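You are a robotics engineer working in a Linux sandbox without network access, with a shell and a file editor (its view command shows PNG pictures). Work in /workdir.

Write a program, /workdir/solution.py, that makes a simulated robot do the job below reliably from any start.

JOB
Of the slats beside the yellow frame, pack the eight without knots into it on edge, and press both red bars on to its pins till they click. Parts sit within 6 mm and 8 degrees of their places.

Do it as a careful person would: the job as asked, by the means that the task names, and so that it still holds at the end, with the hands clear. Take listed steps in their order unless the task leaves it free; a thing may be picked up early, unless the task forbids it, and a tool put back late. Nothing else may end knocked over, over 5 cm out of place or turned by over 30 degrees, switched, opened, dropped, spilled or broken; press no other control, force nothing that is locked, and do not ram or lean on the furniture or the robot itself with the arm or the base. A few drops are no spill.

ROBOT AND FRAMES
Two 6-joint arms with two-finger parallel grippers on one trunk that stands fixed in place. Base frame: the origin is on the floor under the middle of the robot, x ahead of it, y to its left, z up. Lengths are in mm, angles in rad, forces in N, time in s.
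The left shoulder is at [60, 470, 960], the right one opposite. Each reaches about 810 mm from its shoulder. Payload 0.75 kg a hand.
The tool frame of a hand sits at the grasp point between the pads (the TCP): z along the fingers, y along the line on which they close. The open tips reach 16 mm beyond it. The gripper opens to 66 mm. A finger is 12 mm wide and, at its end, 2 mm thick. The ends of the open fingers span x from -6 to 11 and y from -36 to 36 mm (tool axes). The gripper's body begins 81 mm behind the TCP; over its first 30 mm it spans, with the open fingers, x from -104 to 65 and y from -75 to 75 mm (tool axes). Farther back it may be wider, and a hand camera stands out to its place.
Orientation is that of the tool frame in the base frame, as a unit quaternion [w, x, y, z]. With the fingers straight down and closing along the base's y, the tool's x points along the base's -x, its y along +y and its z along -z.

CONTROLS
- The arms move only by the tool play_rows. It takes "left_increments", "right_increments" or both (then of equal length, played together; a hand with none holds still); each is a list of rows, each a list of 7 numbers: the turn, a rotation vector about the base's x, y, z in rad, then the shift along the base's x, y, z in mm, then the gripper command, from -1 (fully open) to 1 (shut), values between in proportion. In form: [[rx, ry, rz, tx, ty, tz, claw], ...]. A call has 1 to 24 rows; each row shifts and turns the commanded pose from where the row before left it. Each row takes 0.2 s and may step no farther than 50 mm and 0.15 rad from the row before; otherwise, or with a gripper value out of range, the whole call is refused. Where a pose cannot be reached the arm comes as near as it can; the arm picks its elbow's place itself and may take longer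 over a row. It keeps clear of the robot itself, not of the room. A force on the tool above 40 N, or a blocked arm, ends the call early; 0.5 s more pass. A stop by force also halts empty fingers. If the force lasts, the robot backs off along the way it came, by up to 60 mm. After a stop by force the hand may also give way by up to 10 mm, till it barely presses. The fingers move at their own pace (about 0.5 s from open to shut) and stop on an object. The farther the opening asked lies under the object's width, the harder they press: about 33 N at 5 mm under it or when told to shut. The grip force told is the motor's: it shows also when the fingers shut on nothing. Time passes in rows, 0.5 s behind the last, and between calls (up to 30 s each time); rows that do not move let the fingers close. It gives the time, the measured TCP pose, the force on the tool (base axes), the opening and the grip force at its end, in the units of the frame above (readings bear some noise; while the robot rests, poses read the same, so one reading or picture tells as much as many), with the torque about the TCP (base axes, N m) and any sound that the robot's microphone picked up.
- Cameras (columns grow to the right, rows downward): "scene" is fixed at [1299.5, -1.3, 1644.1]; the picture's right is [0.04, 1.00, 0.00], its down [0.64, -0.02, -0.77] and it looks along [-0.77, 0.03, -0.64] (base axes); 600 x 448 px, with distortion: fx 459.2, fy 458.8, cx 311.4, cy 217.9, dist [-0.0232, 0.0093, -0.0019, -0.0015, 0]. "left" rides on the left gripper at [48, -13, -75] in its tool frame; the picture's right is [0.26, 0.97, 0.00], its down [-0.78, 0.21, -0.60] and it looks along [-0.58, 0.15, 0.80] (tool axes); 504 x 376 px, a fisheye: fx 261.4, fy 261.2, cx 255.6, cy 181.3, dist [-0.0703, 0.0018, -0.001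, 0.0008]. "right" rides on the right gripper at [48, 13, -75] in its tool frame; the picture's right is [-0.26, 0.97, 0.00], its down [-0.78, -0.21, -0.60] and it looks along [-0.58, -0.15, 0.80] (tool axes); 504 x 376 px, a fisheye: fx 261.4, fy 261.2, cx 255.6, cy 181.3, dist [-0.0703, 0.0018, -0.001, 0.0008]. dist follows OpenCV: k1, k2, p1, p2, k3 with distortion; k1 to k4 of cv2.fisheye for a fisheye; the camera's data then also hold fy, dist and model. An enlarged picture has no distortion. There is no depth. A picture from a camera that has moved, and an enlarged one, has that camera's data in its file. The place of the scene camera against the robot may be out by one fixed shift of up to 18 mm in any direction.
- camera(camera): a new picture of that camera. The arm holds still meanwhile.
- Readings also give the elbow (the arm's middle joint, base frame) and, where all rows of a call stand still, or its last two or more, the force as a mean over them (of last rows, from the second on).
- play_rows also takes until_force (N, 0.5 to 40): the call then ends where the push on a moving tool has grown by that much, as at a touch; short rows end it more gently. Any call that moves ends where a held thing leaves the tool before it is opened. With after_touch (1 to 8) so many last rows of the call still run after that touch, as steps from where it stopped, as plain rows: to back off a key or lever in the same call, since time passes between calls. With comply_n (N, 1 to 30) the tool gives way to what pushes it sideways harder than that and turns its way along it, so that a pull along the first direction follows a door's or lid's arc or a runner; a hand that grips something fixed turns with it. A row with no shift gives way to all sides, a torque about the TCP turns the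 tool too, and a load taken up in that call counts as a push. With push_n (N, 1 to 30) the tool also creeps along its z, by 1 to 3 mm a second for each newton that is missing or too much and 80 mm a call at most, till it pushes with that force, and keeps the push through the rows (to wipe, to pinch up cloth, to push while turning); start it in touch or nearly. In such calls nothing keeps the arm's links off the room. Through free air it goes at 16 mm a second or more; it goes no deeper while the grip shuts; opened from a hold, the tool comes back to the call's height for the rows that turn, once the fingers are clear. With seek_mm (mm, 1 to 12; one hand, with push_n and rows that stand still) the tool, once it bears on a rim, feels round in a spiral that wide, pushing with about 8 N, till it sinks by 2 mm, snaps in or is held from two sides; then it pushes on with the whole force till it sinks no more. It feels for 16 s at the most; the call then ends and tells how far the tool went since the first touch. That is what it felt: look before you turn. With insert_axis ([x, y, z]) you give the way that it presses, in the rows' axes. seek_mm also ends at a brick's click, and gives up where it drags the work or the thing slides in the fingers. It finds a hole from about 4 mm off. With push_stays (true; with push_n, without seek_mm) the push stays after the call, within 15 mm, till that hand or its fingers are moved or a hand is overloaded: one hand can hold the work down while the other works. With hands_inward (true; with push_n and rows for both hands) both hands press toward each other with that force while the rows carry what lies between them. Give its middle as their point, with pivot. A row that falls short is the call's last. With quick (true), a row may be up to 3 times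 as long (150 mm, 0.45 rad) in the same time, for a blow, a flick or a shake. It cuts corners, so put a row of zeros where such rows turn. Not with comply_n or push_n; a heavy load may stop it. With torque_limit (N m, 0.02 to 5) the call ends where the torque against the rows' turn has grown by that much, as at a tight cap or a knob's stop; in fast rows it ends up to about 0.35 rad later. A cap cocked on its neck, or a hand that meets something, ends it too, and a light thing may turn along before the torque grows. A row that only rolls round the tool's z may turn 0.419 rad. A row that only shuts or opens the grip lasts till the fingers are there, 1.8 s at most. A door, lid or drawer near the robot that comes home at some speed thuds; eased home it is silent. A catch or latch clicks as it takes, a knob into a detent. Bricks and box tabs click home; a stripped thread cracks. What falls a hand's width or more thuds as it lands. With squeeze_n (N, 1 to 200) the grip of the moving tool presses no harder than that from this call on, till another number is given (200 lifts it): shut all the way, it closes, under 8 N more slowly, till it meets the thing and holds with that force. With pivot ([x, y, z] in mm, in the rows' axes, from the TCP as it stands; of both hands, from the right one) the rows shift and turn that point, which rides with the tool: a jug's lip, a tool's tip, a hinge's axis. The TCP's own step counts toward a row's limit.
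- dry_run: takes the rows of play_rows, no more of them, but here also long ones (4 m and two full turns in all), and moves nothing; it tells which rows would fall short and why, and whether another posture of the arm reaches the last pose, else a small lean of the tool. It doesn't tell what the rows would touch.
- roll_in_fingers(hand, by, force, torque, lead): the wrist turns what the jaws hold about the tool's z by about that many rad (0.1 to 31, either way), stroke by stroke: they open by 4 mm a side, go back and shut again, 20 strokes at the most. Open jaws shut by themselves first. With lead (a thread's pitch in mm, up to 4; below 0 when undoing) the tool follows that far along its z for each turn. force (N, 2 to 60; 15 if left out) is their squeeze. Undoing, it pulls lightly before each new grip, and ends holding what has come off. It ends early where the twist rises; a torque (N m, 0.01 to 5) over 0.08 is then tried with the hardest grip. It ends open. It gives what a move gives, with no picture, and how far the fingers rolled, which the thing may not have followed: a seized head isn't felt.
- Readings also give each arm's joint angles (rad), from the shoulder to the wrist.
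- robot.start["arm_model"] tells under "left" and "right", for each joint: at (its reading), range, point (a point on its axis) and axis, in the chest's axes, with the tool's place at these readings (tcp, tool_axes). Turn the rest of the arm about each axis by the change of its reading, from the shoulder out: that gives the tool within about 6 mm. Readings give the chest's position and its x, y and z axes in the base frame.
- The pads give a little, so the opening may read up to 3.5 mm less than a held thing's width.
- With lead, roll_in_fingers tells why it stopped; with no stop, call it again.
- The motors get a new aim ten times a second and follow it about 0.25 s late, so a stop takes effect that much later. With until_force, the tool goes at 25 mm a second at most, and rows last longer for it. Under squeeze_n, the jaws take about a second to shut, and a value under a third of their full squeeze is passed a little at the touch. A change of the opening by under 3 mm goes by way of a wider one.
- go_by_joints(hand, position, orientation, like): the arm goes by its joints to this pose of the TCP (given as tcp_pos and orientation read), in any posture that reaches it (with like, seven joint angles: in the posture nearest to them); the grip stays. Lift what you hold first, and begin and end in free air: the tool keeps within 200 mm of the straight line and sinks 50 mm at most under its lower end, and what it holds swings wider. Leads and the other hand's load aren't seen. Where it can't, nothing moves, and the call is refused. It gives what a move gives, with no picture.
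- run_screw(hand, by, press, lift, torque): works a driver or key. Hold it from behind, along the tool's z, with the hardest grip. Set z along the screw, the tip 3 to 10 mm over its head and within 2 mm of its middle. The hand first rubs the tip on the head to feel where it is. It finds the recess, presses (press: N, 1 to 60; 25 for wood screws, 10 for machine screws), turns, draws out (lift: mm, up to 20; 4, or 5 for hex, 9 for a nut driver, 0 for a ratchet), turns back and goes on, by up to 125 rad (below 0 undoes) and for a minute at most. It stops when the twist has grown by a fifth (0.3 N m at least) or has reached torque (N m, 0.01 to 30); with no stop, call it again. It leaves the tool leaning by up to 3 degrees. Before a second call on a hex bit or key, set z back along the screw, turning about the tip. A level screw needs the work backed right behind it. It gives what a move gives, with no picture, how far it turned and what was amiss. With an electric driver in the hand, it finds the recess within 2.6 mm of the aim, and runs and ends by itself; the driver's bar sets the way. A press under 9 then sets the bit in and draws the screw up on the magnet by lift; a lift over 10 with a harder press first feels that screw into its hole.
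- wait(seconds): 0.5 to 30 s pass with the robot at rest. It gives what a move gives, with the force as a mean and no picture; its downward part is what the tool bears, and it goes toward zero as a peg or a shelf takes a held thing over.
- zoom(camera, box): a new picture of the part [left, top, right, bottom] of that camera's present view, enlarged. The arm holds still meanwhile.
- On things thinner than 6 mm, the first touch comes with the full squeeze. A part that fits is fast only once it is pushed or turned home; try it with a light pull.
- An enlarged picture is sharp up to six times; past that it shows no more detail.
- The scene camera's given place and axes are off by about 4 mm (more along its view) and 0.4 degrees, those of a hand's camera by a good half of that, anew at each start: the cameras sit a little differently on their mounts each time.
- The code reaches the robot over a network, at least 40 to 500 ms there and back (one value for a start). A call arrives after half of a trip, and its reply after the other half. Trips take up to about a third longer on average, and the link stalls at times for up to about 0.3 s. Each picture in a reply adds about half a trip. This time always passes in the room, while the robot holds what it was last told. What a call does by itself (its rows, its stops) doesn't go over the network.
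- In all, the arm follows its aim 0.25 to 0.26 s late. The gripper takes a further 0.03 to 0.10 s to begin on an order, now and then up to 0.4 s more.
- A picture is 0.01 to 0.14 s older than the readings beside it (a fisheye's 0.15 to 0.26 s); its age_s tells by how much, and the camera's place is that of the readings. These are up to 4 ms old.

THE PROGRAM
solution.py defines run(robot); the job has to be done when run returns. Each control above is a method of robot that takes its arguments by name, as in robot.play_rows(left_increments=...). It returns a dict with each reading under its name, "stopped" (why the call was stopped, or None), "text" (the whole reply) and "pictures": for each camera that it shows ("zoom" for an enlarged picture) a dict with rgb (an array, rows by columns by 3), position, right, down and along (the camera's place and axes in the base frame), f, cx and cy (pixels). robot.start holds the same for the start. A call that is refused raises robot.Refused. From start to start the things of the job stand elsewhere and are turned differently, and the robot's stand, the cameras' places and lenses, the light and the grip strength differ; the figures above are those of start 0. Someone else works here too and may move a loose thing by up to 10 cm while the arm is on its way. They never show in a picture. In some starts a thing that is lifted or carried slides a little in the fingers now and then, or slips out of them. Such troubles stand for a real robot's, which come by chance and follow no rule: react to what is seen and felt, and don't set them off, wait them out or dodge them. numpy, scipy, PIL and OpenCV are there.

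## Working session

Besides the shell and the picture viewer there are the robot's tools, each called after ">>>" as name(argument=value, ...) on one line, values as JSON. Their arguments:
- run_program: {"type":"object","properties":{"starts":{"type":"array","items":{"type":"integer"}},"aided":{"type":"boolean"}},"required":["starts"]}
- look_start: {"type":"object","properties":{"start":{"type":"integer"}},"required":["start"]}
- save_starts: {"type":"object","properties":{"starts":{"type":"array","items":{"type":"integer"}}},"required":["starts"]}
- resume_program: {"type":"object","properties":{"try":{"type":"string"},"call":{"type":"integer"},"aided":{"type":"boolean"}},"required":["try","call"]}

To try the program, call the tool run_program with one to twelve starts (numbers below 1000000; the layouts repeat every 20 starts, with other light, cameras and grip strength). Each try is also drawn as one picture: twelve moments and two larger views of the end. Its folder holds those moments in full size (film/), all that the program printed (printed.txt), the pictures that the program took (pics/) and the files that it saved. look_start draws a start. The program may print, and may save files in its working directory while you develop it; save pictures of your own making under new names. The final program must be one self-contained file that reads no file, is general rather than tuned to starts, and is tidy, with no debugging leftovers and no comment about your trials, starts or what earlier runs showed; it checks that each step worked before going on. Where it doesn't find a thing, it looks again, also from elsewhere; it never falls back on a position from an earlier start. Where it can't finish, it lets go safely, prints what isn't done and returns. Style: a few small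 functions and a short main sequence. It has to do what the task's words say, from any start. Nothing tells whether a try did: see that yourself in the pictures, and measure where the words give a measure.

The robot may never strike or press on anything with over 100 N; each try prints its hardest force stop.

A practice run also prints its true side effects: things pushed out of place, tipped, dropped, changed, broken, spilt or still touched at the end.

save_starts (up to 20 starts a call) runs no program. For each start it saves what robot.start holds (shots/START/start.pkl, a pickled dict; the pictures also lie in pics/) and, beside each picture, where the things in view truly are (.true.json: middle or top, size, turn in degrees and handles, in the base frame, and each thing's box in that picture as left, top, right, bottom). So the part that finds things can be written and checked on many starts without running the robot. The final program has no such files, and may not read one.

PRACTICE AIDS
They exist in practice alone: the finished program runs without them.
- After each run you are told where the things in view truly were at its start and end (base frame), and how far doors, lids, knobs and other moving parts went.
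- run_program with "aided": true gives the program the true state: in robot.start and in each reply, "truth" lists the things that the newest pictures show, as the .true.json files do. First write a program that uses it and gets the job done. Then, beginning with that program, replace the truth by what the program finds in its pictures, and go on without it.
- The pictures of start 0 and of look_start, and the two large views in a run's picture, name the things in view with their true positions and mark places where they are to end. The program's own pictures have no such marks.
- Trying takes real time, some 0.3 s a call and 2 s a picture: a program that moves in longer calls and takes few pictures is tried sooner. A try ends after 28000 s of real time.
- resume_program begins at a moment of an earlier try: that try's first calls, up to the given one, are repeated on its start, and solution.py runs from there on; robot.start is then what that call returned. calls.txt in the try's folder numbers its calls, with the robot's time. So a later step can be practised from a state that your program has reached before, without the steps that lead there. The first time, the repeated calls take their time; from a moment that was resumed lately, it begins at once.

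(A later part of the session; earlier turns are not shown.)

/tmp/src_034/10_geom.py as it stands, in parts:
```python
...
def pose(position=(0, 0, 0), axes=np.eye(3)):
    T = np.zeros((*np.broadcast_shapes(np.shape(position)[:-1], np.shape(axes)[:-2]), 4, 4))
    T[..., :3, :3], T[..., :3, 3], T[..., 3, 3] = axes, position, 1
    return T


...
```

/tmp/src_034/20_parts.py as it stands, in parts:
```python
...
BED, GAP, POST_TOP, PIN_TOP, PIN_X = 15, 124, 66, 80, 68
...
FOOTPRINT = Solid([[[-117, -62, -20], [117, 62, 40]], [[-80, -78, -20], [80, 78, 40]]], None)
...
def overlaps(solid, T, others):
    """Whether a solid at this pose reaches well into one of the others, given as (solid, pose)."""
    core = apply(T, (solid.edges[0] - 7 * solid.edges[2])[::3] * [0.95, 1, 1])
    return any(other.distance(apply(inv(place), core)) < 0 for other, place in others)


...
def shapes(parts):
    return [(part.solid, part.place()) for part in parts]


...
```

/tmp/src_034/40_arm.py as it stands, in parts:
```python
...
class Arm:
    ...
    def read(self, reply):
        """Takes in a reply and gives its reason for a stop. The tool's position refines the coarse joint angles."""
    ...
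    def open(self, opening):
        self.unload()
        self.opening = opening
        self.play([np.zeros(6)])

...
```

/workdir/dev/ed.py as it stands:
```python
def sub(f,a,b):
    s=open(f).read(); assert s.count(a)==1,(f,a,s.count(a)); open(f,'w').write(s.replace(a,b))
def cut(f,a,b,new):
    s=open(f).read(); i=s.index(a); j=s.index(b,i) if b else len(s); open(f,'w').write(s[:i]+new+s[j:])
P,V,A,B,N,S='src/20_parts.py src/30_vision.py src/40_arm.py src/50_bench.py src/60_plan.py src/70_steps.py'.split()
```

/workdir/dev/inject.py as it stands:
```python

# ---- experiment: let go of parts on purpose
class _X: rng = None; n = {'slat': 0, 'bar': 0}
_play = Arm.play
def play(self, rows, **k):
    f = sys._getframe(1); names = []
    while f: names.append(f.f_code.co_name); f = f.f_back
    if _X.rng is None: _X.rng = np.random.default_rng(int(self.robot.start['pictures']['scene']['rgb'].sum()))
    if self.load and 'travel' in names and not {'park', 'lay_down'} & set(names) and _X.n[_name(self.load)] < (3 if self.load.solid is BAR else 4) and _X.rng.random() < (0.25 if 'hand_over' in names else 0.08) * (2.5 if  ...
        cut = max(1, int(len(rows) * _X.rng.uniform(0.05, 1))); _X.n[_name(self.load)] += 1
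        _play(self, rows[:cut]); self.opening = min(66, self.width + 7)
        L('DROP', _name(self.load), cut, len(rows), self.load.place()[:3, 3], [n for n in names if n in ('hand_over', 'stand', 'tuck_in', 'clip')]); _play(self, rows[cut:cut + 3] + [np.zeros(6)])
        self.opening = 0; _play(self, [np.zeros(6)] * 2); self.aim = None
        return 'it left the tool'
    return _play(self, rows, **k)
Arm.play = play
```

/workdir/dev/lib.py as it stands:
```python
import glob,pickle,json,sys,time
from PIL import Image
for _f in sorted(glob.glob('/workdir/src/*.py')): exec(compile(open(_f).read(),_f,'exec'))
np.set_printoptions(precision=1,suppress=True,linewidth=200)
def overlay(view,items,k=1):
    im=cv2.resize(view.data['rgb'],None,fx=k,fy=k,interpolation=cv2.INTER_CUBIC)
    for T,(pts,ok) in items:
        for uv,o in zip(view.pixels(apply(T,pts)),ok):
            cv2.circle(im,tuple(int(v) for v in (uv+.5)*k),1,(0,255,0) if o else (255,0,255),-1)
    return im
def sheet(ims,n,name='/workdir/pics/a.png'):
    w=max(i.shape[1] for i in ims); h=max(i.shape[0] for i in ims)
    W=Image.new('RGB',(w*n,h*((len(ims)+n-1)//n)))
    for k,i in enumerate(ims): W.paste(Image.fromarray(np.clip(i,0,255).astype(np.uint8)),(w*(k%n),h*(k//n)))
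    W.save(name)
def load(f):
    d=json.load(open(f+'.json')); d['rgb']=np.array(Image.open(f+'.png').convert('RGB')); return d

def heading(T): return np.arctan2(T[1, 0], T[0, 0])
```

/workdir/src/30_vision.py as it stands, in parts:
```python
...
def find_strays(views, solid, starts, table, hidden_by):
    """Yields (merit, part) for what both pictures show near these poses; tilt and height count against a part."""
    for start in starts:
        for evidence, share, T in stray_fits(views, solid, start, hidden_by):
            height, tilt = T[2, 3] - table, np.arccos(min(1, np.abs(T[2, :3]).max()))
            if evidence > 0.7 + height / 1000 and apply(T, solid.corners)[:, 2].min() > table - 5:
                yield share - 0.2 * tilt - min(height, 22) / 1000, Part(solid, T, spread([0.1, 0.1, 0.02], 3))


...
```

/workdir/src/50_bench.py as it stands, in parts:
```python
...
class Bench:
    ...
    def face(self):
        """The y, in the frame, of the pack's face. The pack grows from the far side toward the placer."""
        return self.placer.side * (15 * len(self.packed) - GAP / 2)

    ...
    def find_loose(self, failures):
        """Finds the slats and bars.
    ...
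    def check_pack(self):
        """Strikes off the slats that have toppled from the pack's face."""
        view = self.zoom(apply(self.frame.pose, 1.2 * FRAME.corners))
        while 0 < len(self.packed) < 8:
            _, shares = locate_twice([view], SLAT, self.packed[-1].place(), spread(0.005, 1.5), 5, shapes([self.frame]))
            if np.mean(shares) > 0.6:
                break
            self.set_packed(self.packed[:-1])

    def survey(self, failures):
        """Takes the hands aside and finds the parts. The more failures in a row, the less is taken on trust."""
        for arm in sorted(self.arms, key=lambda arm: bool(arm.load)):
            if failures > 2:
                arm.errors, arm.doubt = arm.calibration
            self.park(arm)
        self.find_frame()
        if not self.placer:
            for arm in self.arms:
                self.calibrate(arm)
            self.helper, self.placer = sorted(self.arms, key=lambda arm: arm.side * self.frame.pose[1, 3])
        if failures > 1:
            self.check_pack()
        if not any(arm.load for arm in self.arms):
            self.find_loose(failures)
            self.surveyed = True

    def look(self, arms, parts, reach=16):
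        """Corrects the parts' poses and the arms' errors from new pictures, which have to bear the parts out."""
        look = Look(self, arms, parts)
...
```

```bash
cd /workdir; python - <<'E'
exec(open('dev/ed.py').read())
sub(V,"> table - 5:","> table - 8:")
sub(B,'''        if failures > 1:
            self.check_pack()
        if not any(arm.load for arm in self.arms):
            self.find_loose(failures)
            self.surveyed = True
''','''        if not any(arm.load for arm in self.arms):
            self.find_loose(failures)
            self.surveyed = True
        if failures > 1:
            self.check_pack()
''')
sub(B,'''        """Strikes off the slats that have toppled from the pack's face."""
''','''        """Strikes off the slats that have toppled from the pack's face, unless a part on top may hide them."""
''')
sub(B,"while 0 < len(self.packed) < 8:","while 0 < len(self.packed) < 8 and all(part.pose[2, 3] < self.table + POST_TOP - 5 for part in self.loose):")
E
cat dev/stage.py; cat dev/fake.py | head -60; cat build.sh
```

```text
# ---- experiment: puts a bar down in awkward places, and lets the program get it back
def _put(bench, bar, T, push=None):
    arm = bench.placer
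    if abs(T[2, 1]) > 0.9:
        hand_over(bench, arm, bench.helper, [(0, grip(BAR, FACE, -0.4 * 164, lean, depth=21)) for lean in (0.6, 0.9, 1.2)], seat(1, PIN_X))
        hand_over(bench, bench.helper, arm, [(0, grip(BAR, EDGE, -10, 0.2, depth=12))], seat(1, PIN_X))
    T = min((T, T @ pose(axes=upper_side(T) @ rz(np.pi) @ upper_side(T).T)), key=lambda T: arm.strain(T @ inv(bar.pose)))
    arm.travel(shifted(T, [0, 0, 30]) @ inv(bar.pose), bench.level)
    try: bench.look([arm], [bar])
    except Trouble: pass
    arm.settle(shifted(T, [0, 0, 1]) @ inv(bar.pose)); arm.open(arm.width + 7); arm.move(shifted(arm.place(), [0, 0, 60]))
    if push is not None:
        way = np.array([0, np.sign(push), 0]); tip = pose(T[:3, 3] * [1, 1, 0] + [0, 0, bench.table + 19] - 30 * way, DOWN); half = 8 if abs(T[2, 1]) > 0.9 else 12
        arm.opening = 0; arm.move(shifted(tip, [0, 0, 60])); arm.settle(tip); arm.settle(shifted(tip, (30 - half - 4 + abs(push)) * way), 1, 3); arm.move(tip); arm.move(shifted(tip, [0, 0, 70]))
def clip(bench, bar):
    L('== clip (staging)')
    try: fetch(bench, bar, seat(1, PIN_X))
    except Trouble as t: L('TROUBLE fetch', t); raise
    if not CASES: L('DROP none left'); bench.clipped = [bar, bar]; return
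    name, make, push = CASES.pop(0); K = max(bench.rejects, key=lambda p: p.pose[1, 3]).pose; K = pose([*K[:2, 3], bench.table], rz((heading(K) + 1.57) % np.pi - 1.57))
    L('DROP staging', name); _put(bench, bar, make(K, bench.frame.pose), push); bench.surveyed = False; bar.pose = shifted(bar.pose, [10, 20, 80])
def main(robot):
    b = _restore(STATE, robot)
    for a in b.arms: a.read(robot.start); a.aim = None
    b.rejects = [p for p in b.loose if p.knots > KNOTTY]; b.surveyed = False
    Bench.__new__ = lambda cls, robot: b; Bench.__init__ = lambda *a: None
    _run(robot)
CASES = [
    ('leaning on the pack', lambda K, F: F @ pose([0, 90, 77], rz(1.3)), None),
    ('rolled on its edge', lambda K, F: K @ pose([0, 32, 17], rx(-0.5)), None),
    ('rolled on its edge', lambda K, F: K @ pose([0, 27, 24]), None),
    ('rolled on its other edge', lambda K, F: K @ pose([0, -32, 17], rx(0.5)), None),
    ('leaning on the pack', lambda K, F: F @ pose([-10, 110, 77], rz(1.0)), None),
]
# kinematic dry run of the plan on the true layouts; reports clearances and strains
exec(open('dev/lib.py').read())
class Fake:
    def __init__(s,start): s.start=start; s.r=dict(start); s.T={}; s.t=0; s.min={}; s.bench=None; s.tag=''
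    def note(s,k,v):
        if v<s.min.get(k,(1e9,))[0]: s.min[k]=(round(float(v),2),s.tag)
    def put(s,h,T):
        a=[x for x in s.bench.arms if x.hand==h][0]; s.T[h]=T; q=a.inverse(inv(a.shoulder)@T)
        s.r[h+'_tcp_pos']=T[:3,3]; s.r[h+'_joint angles']=np.insert(q,2,0); s.r['stopped']=None
        s.note('q4',q[4]); s.note('q5',3.05-abs(q[5])); s.note('q2',q[2])
        return a
    def go_by_joints(s,hand,position,orientation,like):
        s.put(hand,pose(position,Rotation.from_quat(np.roll(orientation,-1)).as_matrix())); return s.r
    def play_rows(s,**k):
        (key,rows),=k.items(); h=key.split('_')[0]; s.t+=.7+.2*len(rows); b=s.bench
        for i,r in enumerate(rows):
            assert norm(r[:3])<=.15 and norm(r[3:6])<=50
            a=s.put(h,nudged(s.T[h],np.array(r[:6]))); T=s.T[h]
            if i%2 or b.frame is None: continue
            o=[x for x in b.arms if x is not a][0]; H=hand_shape(round(a.width)); O=hand_shape(round(o.width))
            if norm(o.place()[:3,3]-T[:3,3])<400:
                s.note('hh',clearance(H,T,O,o.place()))
                if o.load and o.load.holder is o and (s.tag.endswith('travel') or s.tag.startswith('draw')): s.note('hl',clearance(H,T,o.load.solid,o.load.place()))
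                if a.load and a.load.holder is a and s.tag.endswith('travel'): s.note('hl',clearance(O,o.place(),a.load.solid,T@a.load.pose))
            if T[2,3]<950 and not s.tag.startswith('draw'): s.note('hf',min(clearance(H,T,x,b.frame.pose) for x in(FRAME,PINS)))
            if a.load and a.load.holder is a: s.note('edge',(T@a.load.pose)[0,3]-b.row); s.note('high',800-(T@a.load.pose)[2,3])
            s.note('z',apply(T,HAND_CORNERS)[:,2].min()-800)
        g=rows[-1][6]
        if g<1: s.r[h+'_grip_width']=33*(1-g)
        return s.r
def tagged(f):
    def g(self,*a,**k):
        fr=sys._getframe(1); n=fr.f_code.co_name
        if n!='g' and n!='settle': robot.tag=f'{n}{len(robot.bench.packed)}.{f.__name__}'
        if f.__name__!='shut': robot.note('strain',-self.strain(a[0]))
        else: robot.r[self.hand+'_grip_width']=a[0]
        return f(self,*a,**k)
    return g
for n in('move','settle','travel','shut'): setattr(Arm,n,tagged(getattr(Arm,n)))
def _press(a,*x,**k): a.clicked=True
Arm.press=_press
Bench.miss=lambda *a:np.zeros(3)
Fake.Refused=KeyError
Bench.look=lambda *a,**k:None
_init=Bench.__init__
def init(self,robot):
    _init(self,robot); robot.bench=self
    for a in self.arms: a.lags*=0
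Bench.__init__=init
def survey(b):
    if b.frame: raise SystemExit('resurvey')
    for a in b.arms: b.park(a)
    for t in tr:
        T=pose(t['centre'],rz(np.radians(t.get('yaw',0))))
        if 'frame' in t['name']: b.frame=Part(FRAME,pose(np.array(t['centre'])-[0,0,40],rz(np.radians(t['yaw']%180-90))),None)
        if 'clean' in t['name']: b.loose.append(Part(SLAT,T,None))
        if 'knotty' in t['name']: b.loose.append(Part(SLAT,T,None)); b.loose[-1].knots=1
        if 'keeper' in t['name']: b.loose.append(Part(BAR,T,None))
_sv=Bench.survey
def sv(b,failures):
#!/bin/bash
# build.sh final | dev [extra.py [state.pkl]]
cd /workdir
cat src/*.py > solution.py
[ "$1" = final ] && exit
cat dev/hooks.py >> solution.py
[ -n "$3" ] && python -c "import zlib,base64;print('STATE=',base64.b64encode(zlib.compress(open('$3','rb').read())))" >> solution.py
[ -n "$2" ] && cat "$2" >> solution.py
python -m py_compile solution.py
```

```bash
cd /workdir; python - <<'E'
exec(open('dev/ed.py').read())
sub(B,'''        if failures > 1:
            self.check_pack()
''','''        if failures > 1 or any(overlaps(*one, [(FOOTPRINT, self.frame.pose)]) for one in shapes(self.loose)):
            self.check_pack()
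''')
E
./build.sh dev dev/inject.py; cp -r src /tmp/src_035; cp /tmp/t15_new.txt /tmp/t15_034.txt; nohup python dev/t15.py > /tmp/t15_new.txt 2>&1 &
sleep 45; cat /tmp/t15_new.txt; df -h /workdir | tail -1; du -sh runs
```

```text
start21/drop1 searched[] 8s knots 0.07/0.36 
      BAD clean [416.0, -207.0, 807.0]/0 e[-13.3  78.1   0.7] a-5 tilt0 k0.41
start21/drop2 searched[] 8s knots 0.06/0.36 
      BAD clean [416.0, -207.0, 807.0]/0 e[-13.   72.8   0.5] a-5 tilt0 k0.43
start21/drop3 searched[] 7s knots 0.06/0.36 
start23/drop1 searched[1] 37s knots 0.06/0.37 
      ok  clean [481.0, 137.0, 830.0]/4 e[-1.   0.6 -2.2] a0 tilt4 k0.00
/dev/vda        252G  5.4G   76G   7% /
3.6G	runs
```

>>> run_program(starts=[241,253,254,242,246,248,249,252,255,257,258,245], aided=true)

```text
start 241: the program ran to its end; ended at 3261 s after 1346 calls; force stops 0; side effects: none; picture: runs/035_start241/film.png
truly, at the start (base frame, mm): pack frame middle [460.0, 77.0, 840.0], turned -89.0 degrees; clean short slat middle [444.0, 222.0, 807.0], turned 6.0 degrees; clean short slat middle [437.0, 313.0, 807.0], turned 2.0 degrees; clean short slat middle [426.0, 474.0, 807.0], turned 1.0 degrees; clean short slat middle [434.0, 541.0, 807.0], turned 0.0 degrees; clean short slat middle [424.0, -49.0, 807.0], turned -2.0 degrees; clean short slat middle [416.0, -207.0, 807.0], turned 6.0 degrees; clean short slat middle [402.0, -292.0, 807.0], turned -3.0 degrees; clean short slat middle [382.0, -387.0, 807.0], turned 5.0 degrees; keeper bar middle [453.0, 623.0, 808.0], turned 171.0 degrees; keeper bar middle [365.0, -473.0, 808.0], turned -163.0 degrees; knotty short slat middle [403.0, -130.0, 807.0], turned 1.0 degrees; meter on key middle [578.0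, -170.0, 825.0], slid to -0.0 (shut 0.0, open 2.0); knotty short slat middle [404.0, 392.0, 807.0], turned 0.0 degrees; rubber stamp middle [580.0, -260.0, 839.0], turned -82.0 degrees; moisture meter middle [610.0, -170.0, 813.0], turned -90.0 degrees
truly, at the end (base frame, mm): 
truly, parts that move: meter on key slides from 0 (shut) to 2 (open) mm: -0 at the start, -0 to -0 on the way, -0 at the end
A step failed: a part is not where it was expected.
A step failed: a part slipped out of the left hand.
A step failed: a part slipped out of the left hand.
A step failed: a part slipped out of the left hand.
A step failed: a part slipped out of the left hand.
A step failed: a part is not where it was expected.
A step failed: a part slipped out of the left hand.
A step failed: a part slipped out of the left hand.
A step failed: a part is not where it was expected.
A step failed: a part slipped out of the right hand.
A step failed: a part slipped out of the right hand.
A step failed: a part slipped out of the right hand.
A step failed: a part is not where it was expected.
Not done: only 8 of 8 slats are packed and 0 of 2 bars are on.

start 253: the program ran to its end; ended at 2999 s after 1331 calls; force stops 0; side effects: none; picture: runs/035_start253/film.png
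truly, at the start (base frame, mm): pack frame middle [543.0, 0.0, 840.0], turned -89.0 degrees; clean short slat middle [486.0, 124.0, 807.0], turned -1.0 degrees; clean short slat middle [521.0, 212.0, 807.0], turned 5.0 degrees; clean short slat middle [497.0, 375.0, 807.0], turned -3.0 degrees; clean short slat middle [490.0, 461.0, 807.0], turned 2.0 degrees; clean short slat middle [496.0, -144.0, 807.0], turned -8.0 degrees; clean short slat middle [520.0, -314.0, 807.0], turned -1.0 degrees; clean short slat middle [507.0, -389.0, 807.0], turned -4.0 degrees; clean short slat middle [517.0, -480.0, 807.0], turned -2.0 degrees; keeper bar middle [460.0, 572.0, 808.0], turned 21.0 degrees; keeper bar middle [499.0, -558.0, 808.0], turned 164.0 degrees; knotty short slat middle [503.0, -230.0, 807.0], turned 1.0 degrees; meter on key middle [678.0, -270.0, 825.0], slid to -0.0 (shut 0.0, open 2.0); rubber stamp middle [680.0, -360.0, 839.0], turned -82.0 degrees; knotty short slat middle [503.0, 292.0, 807.0], turned 0.0 degrees; moisture meter middle [710.0, -270.0, 813.0], turned -90.0 degrees
truly, at the end (base frame, mm): pack frame middle [496.0, -85.0, 840.0], turned -96.0 degrees; clean short slat middle [498.0, -61.0, 841.0], turned -6.0 degrees; clean short slat middle [495.0, -91.0, 841.0], turned -6.0 degrees; clean short slat middle [492.0, -121.0, 841.0], turned -6.0 degrees; clean short slat middle [489.0, -137.0, 841.0], turned -6.0 degrees; clean short slat middle [505.0, -32.0, 841.0], turned 174.0 degrees; clean short slat middle [502.0, -46.0, 841.0], turned -6.0 degrees; clean short slat middle [498.0, -76.0, 841.0], turned 174.0 degrees; clean short slat middle [496.0, -106.0, 841.0], turned -6.0 degrees; keeper bar middle [428.0, -78.0,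 875.0], turned 84.0 degrees; keeper bar middle [564.0, -92.0, 875.0], turned 84.0 degrees; knotty short slat middle [503.0, 292.0, 807.0], turned 0.0 degrees; knotty short slat middle [503.0, -230.0, 807.0], turned 1.0 degrees
truly, parts that move: meter on key slides from 0 (shut) to 2 (open) mm: -0 at the start, -0 to -0 on the way, -0 at the end
A step failed: a part slipped out of the right hand.
A step failed: a part slipped out of the left hand.
A step failed: a part slipped out of the left hand.
A step failed: a part slipped out of the left hand.
A step failed: a part slipped out of the right hand.
A step failed: the next part is not found.
A step failed: the next part is not found.
A step failed: the next part is not found.
A step failed: the next part is not found.

start 254: the program ran to its end; ended at 2483 s after 1220 calls; force stops 0; side effects: none; picture: runs/035_start254/film.png
truly, at the start (base frame, mm): pack frame middle [553.0, 90.0, 840.0], turned -92.0 degrees; clean short slat middle [590.0, 228.0, 807.0], turned -8.0 degrees; clean short slat middle [516.0, 320.0, 807.0], turned -2.0 degrees; clean short slat middle [518.0, 478.0, 807.0], turned 0.0 degrees; clean short slat middle [525.0, 549.0, 807.0], turned -2.0 degrees; clean short slat middle [490.0, -55.0, 807.0], turned -4.0 degrees; clean short slat middle [509.0, -214.0, 807.0], turned -6.0 degrees; clean short slat middle [504.0, -301.0, 807.0], turned -3.0 degrees; clean short slat middle [514.0, -377.0, 807.0], turned 0.0 degrees; keeper bar middle [459.0, 650.0, 808.0], turned -13.0 degrees; keeper bar middle [501.0, -518.0, 808.0], turned 147.0 degrees; knotty short slat middle [503.0, -130.0, 807.0], turned 1.0 degrees
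truly, at the end (base frame, mm): pack frame middle [509.0, 163.0, 840.0], turned -84.0 degrees; clean short slat middle [516.0, 109.0, 841.0], turned -174.0 degrees; clean short slat middle [513.0, 124.0, 841.0], turned -174.0 degrees; clean short slat middle [510.0, 154.0, 841.0], turned 6.0 degrees; clean short slat middle [507.0, 169.0, 841.0], turned -174.0 degrees; clean short slat middle [512.0, 139.0, 841.0], turned 6.0 degrees; clean short slat middle [507.0, 184.0, 841.0], turned 6.0 degrees; clean short slat middle [503.0, 199.0, 841.0], turned 6.0 degrees; clean short slat middle [501.0, 213.0, 841.0], turned 6.0 degrees; keeper bar middle [576.0, 171.0, 875.0], turned -84.0 degrees; keeper bar middle [441.0, 156.0, 875.0], turned 96.0 degrees; knotty short slat middle [503.0, 394.0, 807.0], turned -1.0 degrees; knotty short slat middle [503.0, -130.0, 807.0], turned 1.0 degrees
truly, parts that move: meter on key slides from 0 (shut) to 2 (open) mm: -0 at the start, -0 to -0 on the way, -0 at the end
A step failed: a part slipped out of the right hand.
A step failed: a part slipped out of the left hand.
A step failed: a part slipped out of the left hand.
A step failed: a part slipped out of the left hand.
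A step failed: a part slipped out of the left hand.
A step failed: a part slipped out of the left hand.
A step failed: a bar does not click.

start 242: the program ran to its end; ended at 2148 s after 1154 calls; force stops 0; side effects: none; picture: runs/035_start242/film.png
truly, at the start (base frame, mm): pack frame middle [446.0, 91.0, 840.0], turned -91.0 degrees; clean short slat middle [488.0, 228.0, 807.0], turned 1.0 degrees; clean short slat middle [391.0, 311.0, 807.0], turned 2.0 degrees; clean short slat middle [388.0, 470.0, 807.0], turned -1.0 degrees; clean short slat middle [418.0, 560.0, 807.0], turned 8.0 degrees; clean short slat middle [432.0, -37.0, 807.0], turned -2.0 degrees; clean short slat middle [407.0, -207.0, 807.0], turned -5.0 degrees; clean short slat middle [393.0, -294.0, 807.0], turned 1.0 degrees; clean short slat middle [384.0, -403.0, 807.0], turned 2.0 degrees; keeper bar middle [391.0, 636.0, 808.0], turned -179.0 degrees; keeper bar middle [416.0, -518.0, 808.0], turned -4.0 degrees; knotty short slat middle [403.0, -130.0, 807.0], turned 1.0 degrees; meter on key middle [578.0, -170.0, 825.0], slid to -0.0 (shut 0.0, open 2.0); rubber stamp middle [580.0, -260.0, 839.0], turned -82.0 degrees; knotty short slat middle [404.0, 392.0, 807.0], turned 0.0 degrees; moisture meter middle [610.0, -170.0, 813.0], turned -90.0 degrees
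truly, at the end (base frame, mm): pack frame middle [440.0, 98.0, 840.0], turned -93.0 degrees; clean short slat middle [436.0, 43.0, 841.0], turned 177.0 degrees; clean short slat middle [440.0, 73.0, 841.0], turned 177.0 degrees; clean short slat middle [442.0, 103.0, 841.0], turned -3.0 degrees; clean short slat middle [442.0, 133.0, 841.0], turned -3.0 degrees; clean short slat middle [437.0, 58.0, 841.0], turned 177.0 degrees; clean short slat middle [440.0, 88.0, 841.0], turned -3.0 degrees; clean short slat middle [443.0, 118.0, 841.0], turned -3.0 degrees; clean short slat middle [442.0, 148.0, 841.0], turned -3.0 degrees; keeper bar middle [508.0, 94.0, 875.0], turned -93.0 degrees; keeper bar middle [372.0, 101.0, 875.0], turned 87.0 degrees; knotty short slat middle [404.0, 392.0, 807.0], turned 0.0 degrees; knotty short slat middle [403.0, -129.0, 807.0], turned 0.0 degrees; rubber stamp middle [580.0, -260.0, 839.0], turned -82.0 degrees; ink pad middle [620.0, -370.0, 808.0], turned -90.0 degrees; sanding block middle [600.0, -485.0, 815.0], turned -6.0 degrees
truly, parts that move: meter on key slides from 0 (shut) to 2 (open) mm: -0 at the start, -0 to -0 on the way, -0 at the end
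A step failed: a part slipped out of the right hand.
A step failed: a part slipped out of the right hand.
A step failed: a part is not where it was expected.
A step failed: a part slipped out of the left hand.
A step failed: a part slipped out of the left hand.
A step failed: a part slipped out of the right hand.
A step failed: a part slipped out of the right hand.
A step failed: a part slipped out of the right hand.

start 246: the program ran to its end; ended at 2604 s after 1108 calls; force stops 0; side effects: none; picture: runs/035_start246/film.png
truly, at the start (base frame, mm): pack frame middle [545.0, 90.0, 840.0], turned -100.0 degrees; clean short slat middle [505.0, 228.0, 807.0], turned 0.0 degrees; clean short slat middle [479.0, 321.0, 807.0], turned -1.0 degrees; clean short slat middle [524.0, 471.0, 807.0], turned 8.0 degrees; clean short slat middle [526.0, 558.0, 807.0], turned 0.0 degrees; clean short slat middle [530.0, -58.0, 807.0], turned -2.0 degrees; clean short slat middle [485.0, -206.0, 807.0], turned 3.0 degrees; clean short slat middle [507.0, -282.0, 807.0], turned -2.0 degrees; clean short slat middle [519.0, -378.0, 807.0], turned -5.0 degrees; keeper bar middle [489.0, 645.0, 808.0], turned 0.0 degrees; keeper bar middle [470.0, -475.0, 808.0], turned 24.0 degrees; knotty short slat middle [503.0, -130.0, 807.0], turned 1.0 degrees; knotty short slat middle [503.0, 392.0, 807.0], turned 0.0 degrees; meter on key middle [678.0, -170.0, 825.0], slid to -0.0 (shut 0.0, open 2.0); rubber stamp middle [680.0, -260.0, 839.0], turned -82.0 degrees
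truly, at the end (base frame, mm): pack frame middle [501.0, 186.0, 840.0], turned -94.0 degrees; clean short slat middle [499.0, 132.0, 841.0], turned 176.0 degrees; clean short slat middle [499.0, 162.0, 841.0], turned 176.0 degrees; clean short slat middle [499.0, 147.0, 841.0], turned -4.0 degrees; clean short slat middle [499.0, 177.0, 841.0], turned -4.0 degrees; clean short slat middle [504.0, 237.0, 841.0], turned -4.0 degrees; clean short slat middle [501.0, 192.0, 841.0], turned -4.0 degrees; clean short slat middle [502.0, 207.0, 841.0], turned -4.0 degrees; clean short slat middle [503.0, 222.0, 841.0], turned -4.0 degrees; keeper bar middle [568.0, 182.0, 875.0], turned -93.0 degrees; keeper bar middle [433.0, 191.0, 875.0], turned 86.0 degrees; knotty short slat middle [503.0, 393.0, 807.0], turned 0.0 degrees; knotty short slat middle [503.0, -129.0, 807.0], turned 0.0 degrees
truly, parts that move: meter on key slides from 0 (shut) to 2 (open) mm: -0 at the start, -0 to -0 on the way, -0 at the end
A step failed: a part slipped out of the left hand.
A step failed: a part slipped out of the left hand.
A step failed: a part slipped out of the right hand.
A step failed: a part slipped out of the left hand.
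A step failed: the next part is not found.
A step failed: a part slipped out of the right hand.

start 248: the program ran to its end; ended at 2220 s after 1098 calls; force stops 0; side effects: none; picture: runs/035_start248/film.png
truly, at the start (base frame, mm): pack frame middle [387.0, 82.0, 840.0], turned -92.0 degrees; clean short slat middle [421.0, 219.0, 807.0], turned 178.0 degrees; clean short slat middle [509.0, 321.0, 807.0], turned 1.0 degrees; clean short slat middle [377.0, 486.0, 807.0], turned 2.0 degrees; clean short slat middle [403.0, 566.0, 807.0], turned -4.0 degrees; clean short slat middle [377.0, -61.0, 807.0], turned 1.0 degrees; clean short slat middle [381.0, -199.0, 807.0], turned 180.0 degrees; clean short slat middle [421.0, -286.0, 807.0], turned -1.0 degrees; clean short slat middle [386.0, -373.0, 807.0], turned 1.0 degrees; keeper bar middle [361.0, 662.0, 808.0], turned 180.0 degrees; keeper bar middle [369.0, -504.0, 808.0], turned -1.0 degrees; knotty short slat middle [403.0, -130.0, 807.0], turned 1.0 degrees; knotty short slat middle [403.0, 392.0, 807.0], turned 0.0 degrees; meter on key middle [578.0, -170.0, 825.0], slid to -0.0 (shut 0.0, open 2.0); rubber stamp middle [580.0, -260.0, 839.0], turned -82.0 degrees; moisture meter middle [610.0, -170.0, 813.0], turned -90.0 degrees
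truly, at the end (base frame, mm): pack frame middle [387.0, 82.0, 840.0], turned -92.0 degrees; clean short slat middle [384.0, 28.0, 841.0], turned 178.0 degrees; clean short slat middle [386.0, 58.0, 841.0], turned -2.0 degrees; clean short slat middle [388.0, 88.0, 841.0], turned -2.0 degrees; clean short slat middle [389.0, 118.0, 841.0], turned -2.0 degrees; clean short slat middle [388.0, 43.0, 841.0], turned -2.0 degrees; clean short slat middle [386.0, 73.0, 841.0], turned 178.0 degrees; clean short slat middle [388.0, 103.0, 841.0], turned -2.0 degrees; clean short slat middle [390.0, 134.0, 841.0], turned -2.0 degrees; keeper bar middle [455.0, 80.0, 875.0], turned -92.0 degrees; keeper bar middle [319.0, 85.0, 875.0], turned -92.0 degrees; knotty short slat middle [403.0, 392.0, 807.0], turned 0.0 degrees; knotty short slat middle [403.0, -135.0, 807.0], turned -1.0 degrees; rubber stamp middle [580.0, -260.0, 839.0], turned -82.0 degrees; ink pad middle [620.0, -370.0, 808.0], turned -90.0 degrees; sanding block middle [600.0, -485.0, 815.0], turned -6.0 degrees
truly, parts that move: meter on key slides from 0 (shut) to 2 (open) mm: -0 at the start, -0 to -0 on the way, -0 at the end
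A step failed: a part slipped out of the left hand.
A step failed: a part slipped out of the left hand.
A step failed: a part slipped out of the right hand.
A step failed: a part slipped out of the right hand.
A step failed: a part slipped out of the right hand.
A step failed: a part slipped out of the right hand.
A step failed: a part slipped out of the right hand.

start 249: the program ran to its end; ended at 3072 s after 1326 calls; force stops 0; side effects: none; picture: runs/035_start249/film.png
truly, at the start (base frame, mm): pack frame middle [462.0, 82.0, 840.0], turned -93.0 degrees; clean short slat middle [480.0, 213.0, 807.0], turned 1.0 degrees; clean short slat middle [457.0, 305.0, 807.0], turned 171.0 degrees; clean short slat middle [465.0, 477.0, 807.0], turned 6.0 degrees; clean short slat middle [468.0, 557.0, 807.0], turned 2.0 degrees; clean short slat middle [472.0, -56.0, 807.0], turned -3.0 degrees; clean short slat middle [443.0, -209.0, 807.0], turned -4.0 degrees; clean short slat middle [467.0, -290.0, 807.0], turned 0.0 degrees; clean short slat middle [432.0, -368.0, 807.0], turned -3.0 degrees; keeper bar middle [422.0, 641.0, 808.0], turned 161.0 degrees; keeper bar middle [433.0, -495.0, 808.0], turned 42.0 degrees; knotty short slat middle [453.0, -130.0, 807.0], turned 1.0 degrees; meter on key middle [628.0, -170.0, 825.0], slid to -0.0 (shut 0.0, open 2.0); rubber stamp middle [630.0, -260.0, 839.0], turned -82.0 degrees; moisture meter middle [660.0, -170.0, 813.0], turned -90.0 degrees; knotty short slat middle [454.0, 392.0, 807.0], turned 0.0 degrees
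truly, at the end (base frame, mm): pack frame middle [458.0, 88.0, 840.0], turned -95.0 degrees; clean short slat middle [452.0, 34.0, 841.0], turned -5.0 degrees; clean short slat middle [457.0, 64.0, 841.0], turned 175.0 degrees; clean short slat middle [460.0, 94.0, 841.0], turned -5.0 degrees; clean short slat middle [461.0, 124.0, 841.0], turned -5.0 degrees; clean short slat middle [456.0, 49.0, 841.0], turned -5.0 degrees; clean short slat middle [457.0, 79.0, 841.0], turned -5.0 degrees; clean short slat middle [460.0, 109.0, 841.0], turned 175.0 degrees; clean short slat middle [463.0, 140.0, 841.0], turned -5.0 degrees; keeper bar middle [525.0, 82.0, 875.0], turned -95.0 degrees; keeper bar middle [440.0, 5.0, 852.0], turned 146.0 degrees; knotty short slat middle [454.0, 392.0, 807.0], turned 0.0 degrees; knotty short slat middle [454.0, -135.0, 807.0], turned 1.0 degrees
truly, parts that move: meter on key slides from 0 (shut) to 2 (open) mm: -0 at the start, -0 to -0 on the way, -0 at the end; gauge plunger slides from 0 (shut) to 40 (open) mm: -0 at the start, -0 to -0 on the way, -0 at the end
A step failed: a part slipped out of the right hand.
A step failed: a part slipped out of the right hand.
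A step failed: a part slipped out of the right hand.
A step failed: the left hand shut to 0 mm, not 50.
A step failed: the right arm does not reach.
A step failed: a part slipped out of the left hand.
A step failed: a part slipped out of the right hand.
A step failed: a part slipped out of the left hand.
A step failed: the next part is not found.
A step failed: the left hand shut to 0 mm, not 24.
A step failed: a part is not where it was expected.
A step failed: the left hand shut to 18 mm, not 24.
Not done: only 8 of 8 slats are packed and 1 of 2 bars are on.

start 252: the program ran to its end; ended at 1840 s after 924 calls; force stops 0; side effects: none; picture: runs/035_start252/film.png
truly, at the start (base frame, mm): pack frame middle [458.0, -12.0, 840.0], turned 91.0 degrees; clean short slat middle [426.0, 122.0, 807.0], turned 6.0 degrees; clean short slat middle [453.0, 213.0, 807.0], turned -3.0 degrees; clean short slat middle [388.0, 383.0, 807.0], turned 2.0 degrees; clean short slat middle [410.0, 462.0, 807.0], turned -5.0 degrees; clean short slat middle [381.0, -155.0, 807.0], turned -1.0 degrees; clean short slat middle [405.0, -304.0, 807.0], turned -3.0 degrees; clean short slat middle [397.0, -393.0, 807.0], turned 7.0 degrees; clean short slat middle [390.0, -490.0, 807.0], turned -1.0 degrees; keeper bar middle [459.0, 555.0, 808.0], turned -18.0 degrees; keeper bar middle [336.0, -609.0, 808.0], turned -58.0 degrees; knotty short slat middle [403.0, 292.0, 807.0], turned 0.0 degrees; knotty short slat middle [403.0, -230.0, 807.0], turned 1.0 degrees; meter on key middle [578.0, -270.0, 825.0], slid to -0.0 (shut 0.0, open 2.0); rubber stamp middle [580.0, -360.0, 839.0], turned -82.0 degrees; moisture meter middle [610.0, -270.0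, 813.0], turned -90.0 degrees
truly, at the end (base frame, mm): pack frame middle [396.0, -86.0, 840.0], turned 88.0 degrees; clean short slat middle [396.0, -62.0, 841.0], turned -2.0 degrees; clean short slat middle [396.0, -92.0, 841.0], turned -2.0 degrees; clean short slat middle [395.0, -122.0, 841.0], turned -2.0 degrees; clean short slat middle [394.0, -139.0, 841.0], turned -2.0 degrees; clean short slat middle [399.0, -32.0, 841.0], turned -2.0 degrees; clean short slat middle [398.0, -47.0, 841.0], turned -2.0 degrees; clean short slat middle [396.0, -77.0, 841.0], turned -2.0 degrees; clean short slat middle [396.0, -107.0, 841.0], turned -2.0 degrees; keeper bar middle [328.0, -84.0, 875.0], turned -92.0 degrees; keeper bar middle [464.0, -89.0, 875.0], turned -92.0 degrees; knotty short slat middle [403.0, 292.0, 807.0], turned 0.0 degrees; knotty short slat middle [403.0, -230.0, 807.0], turned 1.0 degrees; rubber stamp middle [580.0, -360.0, 839.0], turned -82.0 degrees; wood crumb middle [584.0, 362.0, 802.0], turned -68.0 degrees; meter on key middle [578.0, -270.0, 825.0], slid to -0.0 (shut 0.0, open 2.0)
truly, parts that move: meter on key slides from 0 (shut) to 2 (open) mm: -0 at the start, -0 to -0 on the way, -0 at the end
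A step failed: a part slipped out of the right hand.
A step failed: a part slipped out of the left hand.
A step failed: a part slipped out of the left hand.
A step failed: a part slipped out of the left hand.

start 255: the program ran to its end; ended at 2295 s after 1166 calls; force stops 0; side effects: none; picture: runs/035_start255/film.png
truly, at the start (base frame, mm): pack frame middle [447.0, 38.0, 840.0], turned -88.0 degrees; clean short slat middle [490.0, 179.0, 807.0], turned -6.0 degrees; clean short slat middle [512.0, 265.0, 807.0], turned 4.0 degrees; clean short slat middle [487.0, 429.0, 807.0], turned -4.0 degrees; clean short slat middle [471.0, 515.0, 807.0], turned 3.0 degrees; clean short slat middle [474.0, -106.0, 807.0], turned 4.0 degrees; clean short slat middle [430.0, -266.0, 807.0], turned -5.0 degrees; clean short slat middle [427.0, -346.0, 807.0], turned -1.0 degrees; clean short slat middle [454.0, -433.0, 807.0], turned -6.0 degrees; keeper bar middle [451.0, 611.0, 808.0], turned 8.0 degrees; keeper bar middle [434.0, -546.0, 808.0], turned 28.0 degrees; knotty short slat middle [453.0, -180.0, 807.0], turned 1.0 degrees; knotty short slat middle [453.0, 342.0, 807.0], turned 0.0 degrees; meter on key middle [628.0, -220.0, 825.0], slid to -0.0 (shut 0.0, open 2.0); rubber stamp middle [630.0, -310.0, 839.0], turned -82.0 degrees; moisture meter middle [660.0, -220.0, 813.0], turned -90.0 degrees
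truly, at the end (base frame, mm): pack frame middle [447.0, 38.0, 840.0], turned -88.0 degrees; clean short slat middle [448.0, -17.0, 841.0], turned -178.0 degrees; clean short slat middle [447.0, 13.0, 841.0], turned 2.0 degrees; clean short slat middle [447.0, 43.0, 841.0], turned 2.0 degrees; clean short slat middle [445.0, 73.0, 841.0], turned 2.0 degrees; clean short slat middle [448.0, -2.0, 841.0], turned -178.0 degrees; clean short slat middle [447.0, 28.0, 841.0], turned 2.0 degrees; clean short slat middle [446.0, 59.0, 841.0], turned 2.0 degrees; clean short slat middle [444.0, 90.0, 841.0], turned 2.0 degrees; keeper bar middle [515.0, 40.0, 875.0], turned 92.0 degrees; keeper bar middle [379.0, 36.0, 875.0], turned -88.0 degrees; knotty short slat middle [454.0, 342.0, 807.0], turned 0.0 degrees; knotty short slat middle [453.0, -180.0, 807.0], turned 1.0 degrees; rubber stamp middle [630.0, -310.0, 839.0], turned -82.0 degrees
truly, parts that move: meter on key slides from 0 (shut) to 2 (open) mm: -0 at the start, -0 to -0 on the way, -0 at the end
A step failed: a part slipped out of the left hand.
A step failed: a part is not where it was expected.
A step failed: a part slipped out of the left hand.
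A step failed: the left hand shut to 0 mm, not 15.
A step failed: the left hand shut to 0 mm, not 15.
A step failed: the right hand shut to 0 mm, not 15.
A step failed: the left hand shut to 0 mm, not 15.
A step failed: a part slipped out of the left hand.
A step failed: a part slipped out of the left hand.
A step failed: a part slipped out of the left hand.

start 257: the program ran to its end; ended at 2198 s after 1155 calls; force stops 0; side effects: none; picture: runs/035_start257/film.png
truly, at the start (base frame, mm): pack frame middle [514.0, 26.0, 840.0], turned 88.0 degrees; clean short slat middle [447.0, 183.0, 807.0], turned 0.0 degrees; clean short slat middle [414.0, 273.0, 807.0], turned 1.0 degrees; clean short slat middle [394.0, 410.0, 807.0], turned 0.0 degrees; clean short slat middle [404.0, 495.0, 807.0], turned -1.0 degrees; clean short slat middle [385.0, -104.0, 807.0], turned 4.0 degrees; clean short slat middle [385.0, -256.0, 807.0], turned 3.0 degrees; clean short slat middle [377.0, -334.0, 807.0], turned 0.0 degrees; clean short slat middle [387.0, -421.0, 807.0], turned -8.0 degrees; keeper bar middle [362.0, 584.0, 808.0], turned -14.0 degrees; keeper bar middle [375.0, -549.0, 808.0], turned -139.0 degrees; knotty short slat middle [403.0, -180.0, 807.0], turned 1.0 degrees; meter on key middle [578.0, -220.0, 825.0], slid to -0.0 (shut 0.0, open 2.0); rubber stamp middle [580.0, -310.0, 839.0], turned -82.0 degrees; knotty short slat middle [403.0, 342.0, 807.0], turned 0.0 degrees; moisture meter middle [610.0, -220.0, 813.0], turned -90.0 degrees
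truly, at the end (base frame, mm): pack frame middle [428.0, 150.0, 840.0], turned 90.0 degrees; clean short slat middle [429.0, 96.0, 841.0], turned 0.0 degrees; clean short slat middle [427.0, 111.0, 841.0], turned -180.0 degrees; clean short slat middle [429.0, 126.0, 841.0], turned -180.0 degrees; clean short slat middle [428.0, 156.0, 841.0], turned -180.0 degrees; clean short slat middle [429.0, 141.0, 841.0], turned 0.0 degrees; clean short slat middle [429.0, 171.0, 841.0], turned 0.0 degrees; clean short slat middle [429.0, 186.0, 841.0], turned 0.0 degrees; clean short slat middle [427.0, 201.0, 841.0], turned 0.0 degrees; keeper bar middle [496.0, 150.0, 875.0], turned 90.0 degrees; keeper bar middle [360.0, 150.0, 875.0], turned -90.0 degrees; knotty short slat middle [403.0, 342.0, 807.0], turned 0.0 degrees; knotty short slat middle [403.0, -182.0, 807.0], turned 2.0 degrees; rubber stamp middle [580.0, -310.0, 839.0], turned -82.0 degrees; ink pad middle [620.0, -420.0, 808.0], turned -90.0 degrees; meter on key middle [578.0, -220.0, 825.0], slid to -0.0 (shut 0.0, open 2.0)
truly, parts that move: meter on key slides from 0 (shut) to 2 (open) mm: -0 at the start, -0 to -0 on the way, -0 at the end
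A step failed: a part slipped out of the left hand.
A step failed: a part slipped out of the right hand.
A step failed: a part slipped out of the left hand.
A step failed: a part slipped out of the right hand.
A step failed: a part slipped out of the right hand.
A step failed: a part slipped out of the right hand.
A step failed: a part slipped out of the left hand.

start 258: the program ran to its end; ended at 1447 s after 811 calls; force stops 0; side effects: none; picture: runs/035_start258/film.png
truly, at the start (base frame, mm): pack frame middle [448.0, 99.0, 840.0], turned -89.0 degrees; clean short slat middle [503.0, 237.0, 807.0], turned 1.0 degrees; clean short slat middle [551.0, 316.0, 807.0], turned 176.0 degrees; clean short slat middle [431.0, 474.0, 807.0], turned 2.0 degrees; clean short slat middle [447.0, 548.0, 807.0], turned -1.0 degrees; clean short slat middle [510.0, -41.0, 807.0], turned -10.0 degrees; clean short slat middle [443.0, -202.0, 807.0], turned -3.0 degrees; clean short slat middle [433.0, -305.0, 807.0], turned 3.0 degrees; clean short slat middle [437.0, -419.0, 807.0], turned 5.0 degrees; keeper bar middle [517.0, 681.0, 808.0], turned -171.0 degrees; keeper bar middle [404.0, -534.0, 808.0], turned 25.0 degrees; knotty short slat middle [453.0, -130.0, 807.0], turned 1.0 degrees; meter on key middle [628.0, -170.0, 825.0], slid to -0.0 (shut 0.0, open 2.0); rubber stamp middle [630.0, -260.0, 839.0], turned -82.0 degrees; moisture meter middle [660.0, -170.0, 813.0], turned -90.0 degrees; knotty short slat middle [454.0, 392.0, 807.0], turned 0.0 degrees
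truly, at the end (base frame, mm): pack frame middle [448.0, 99.0, 840.0], turned -89.0 degrees; clean short slat middle [448.0, 45.0, 841.0], turned -179.0 degrees; clean short slat middle [450.0, 75.0, 841.0], turned 1.0 degrees; clean short slat middle [448.0, 105.0, 841.0], turned 1.0 degrees; clean short slat middle [448.0, 120.0, 841.0], turned 1.0 degrees; clean short slat middle [449.0, 60.0, 841.0], turned 1.0 degrees; clean short slat middle [447.0, 90.0, 841.0], turned 1.0 degrees; clean short slat middle [446.0, 135.0, 841.0], turned 1.0 degrees; clean short slat middle [447.0, 150.0, 841.0], turned 1.0 degrees; keeper bar middle [516.0, 101.0, 875.0], turned 91.0 degrees; keeper bar middle [380.0, 98.0, 875.0], turned 91.0 degrees; knotty short slat middle [454.0, 392.0, 807.0], turned 0.0 degrees; knotty short slat middle [453.0, -130.0, 807.0], turned 1.0 degrees
truly, parts that move: meter on key slides from 0 (shut) to 2 (open) mm: -0 at the start, -0 to -0 on the way, -0 at the end
A step failed: a part is not where it was expected.
A step failed: a part slipped out of the right hand.

start 245: the program ran to its end; ended at 2075 s after 1017 calls; force stops 0; side effects: none; picture: runs/035_start245/film.png
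truly, at the start (base frame, mm): pack frame middle [529.0, 79.0, 840.0], turned -87.0 degrees; clean short slat middle [513.0, 228.0, 807.0], turned -1.0 degrees; clean short slat middle [509.0, 310.0, 807.0], turned 4.0 degrees; clean short slat middle [490.0, 463.0, 807.0], turned 2.0 degrees; clean short slat middle [484.0, 553.0, 807.0], turned 5.0 degrees; clean short slat middle [505.0, -48.0, 807.0], turned 0.0 degrees; clean short slat middle [512.0, -224.0, 807.0], turned -1.0 degrees; clean short slat middle [518.0, -297.0, 807.0], turned -2.0 degrees; clean short slat middle [502.0, -376.0, 807.0], turned 0.0 degrees; keeper bar middle [470.0, 647.0, 808.0], turned -19.0 degrees; keeper bar middle [550.0, -509.0, 808.0], turned -123.0 degrees; knotty short slat middle [503.0, -130.0, 807.0], turned 1.0 degrees; knotty short slat middle [503.0, 392.0, 807.0], turned 0.0 degrees
truly, at the end (base frame, mm): pack frame middle [482.0, 171.0, 840.0], turned -88.0 degrees; clean short slat middle [486.0, 116.0, 841.0], turned -178.0 degrees; clean short slat middle [483.0, 131.0, 841.0], turned 2.0 degrees; clean short slat middle [483.0, 161.0, 841.0], turned 2.0 degrees; clean short slat middle [484.0, 176.0, 841.0], turned 2.0 degrees; clean short slat middle [484.0, 146.0, 841.0], turned 2.0 degrees; clean short slat middle [485.0, 191.0, 841.0], turned 2.0 degrees; clean short slat middle [482.0, 206.0, 841.0], turned 2.0 degrees; clean short slat middle [480.0, 221.0, 841.0], turned 2.0 degrees; keeper bar middle [550.0, 173.0, 875.0], turned -88.0 degrees; keeper bar middle [414.0, 168.0, 875.0], turned -88.0 degrees; knotty short slat middle [503.0, 392.0, 807.0], turned 0.0 degrees; knotty short slat middle [503.0, -130.0, 807.0], turned 1.0 degrees
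truly, parts that move: meter on key slides from 0 (shut) to 2 (open) mm: -0 at the start, -0 to -0 on the way, -0 at the end
A step failed: a part is not where it was expected.
A step failed: a part slipped out of the right hand.
A step failed: a part slipped out of the left hand.
A step failed: a part slipped out of the left hand.
A step failed: a part slipped out of the left hand.
```

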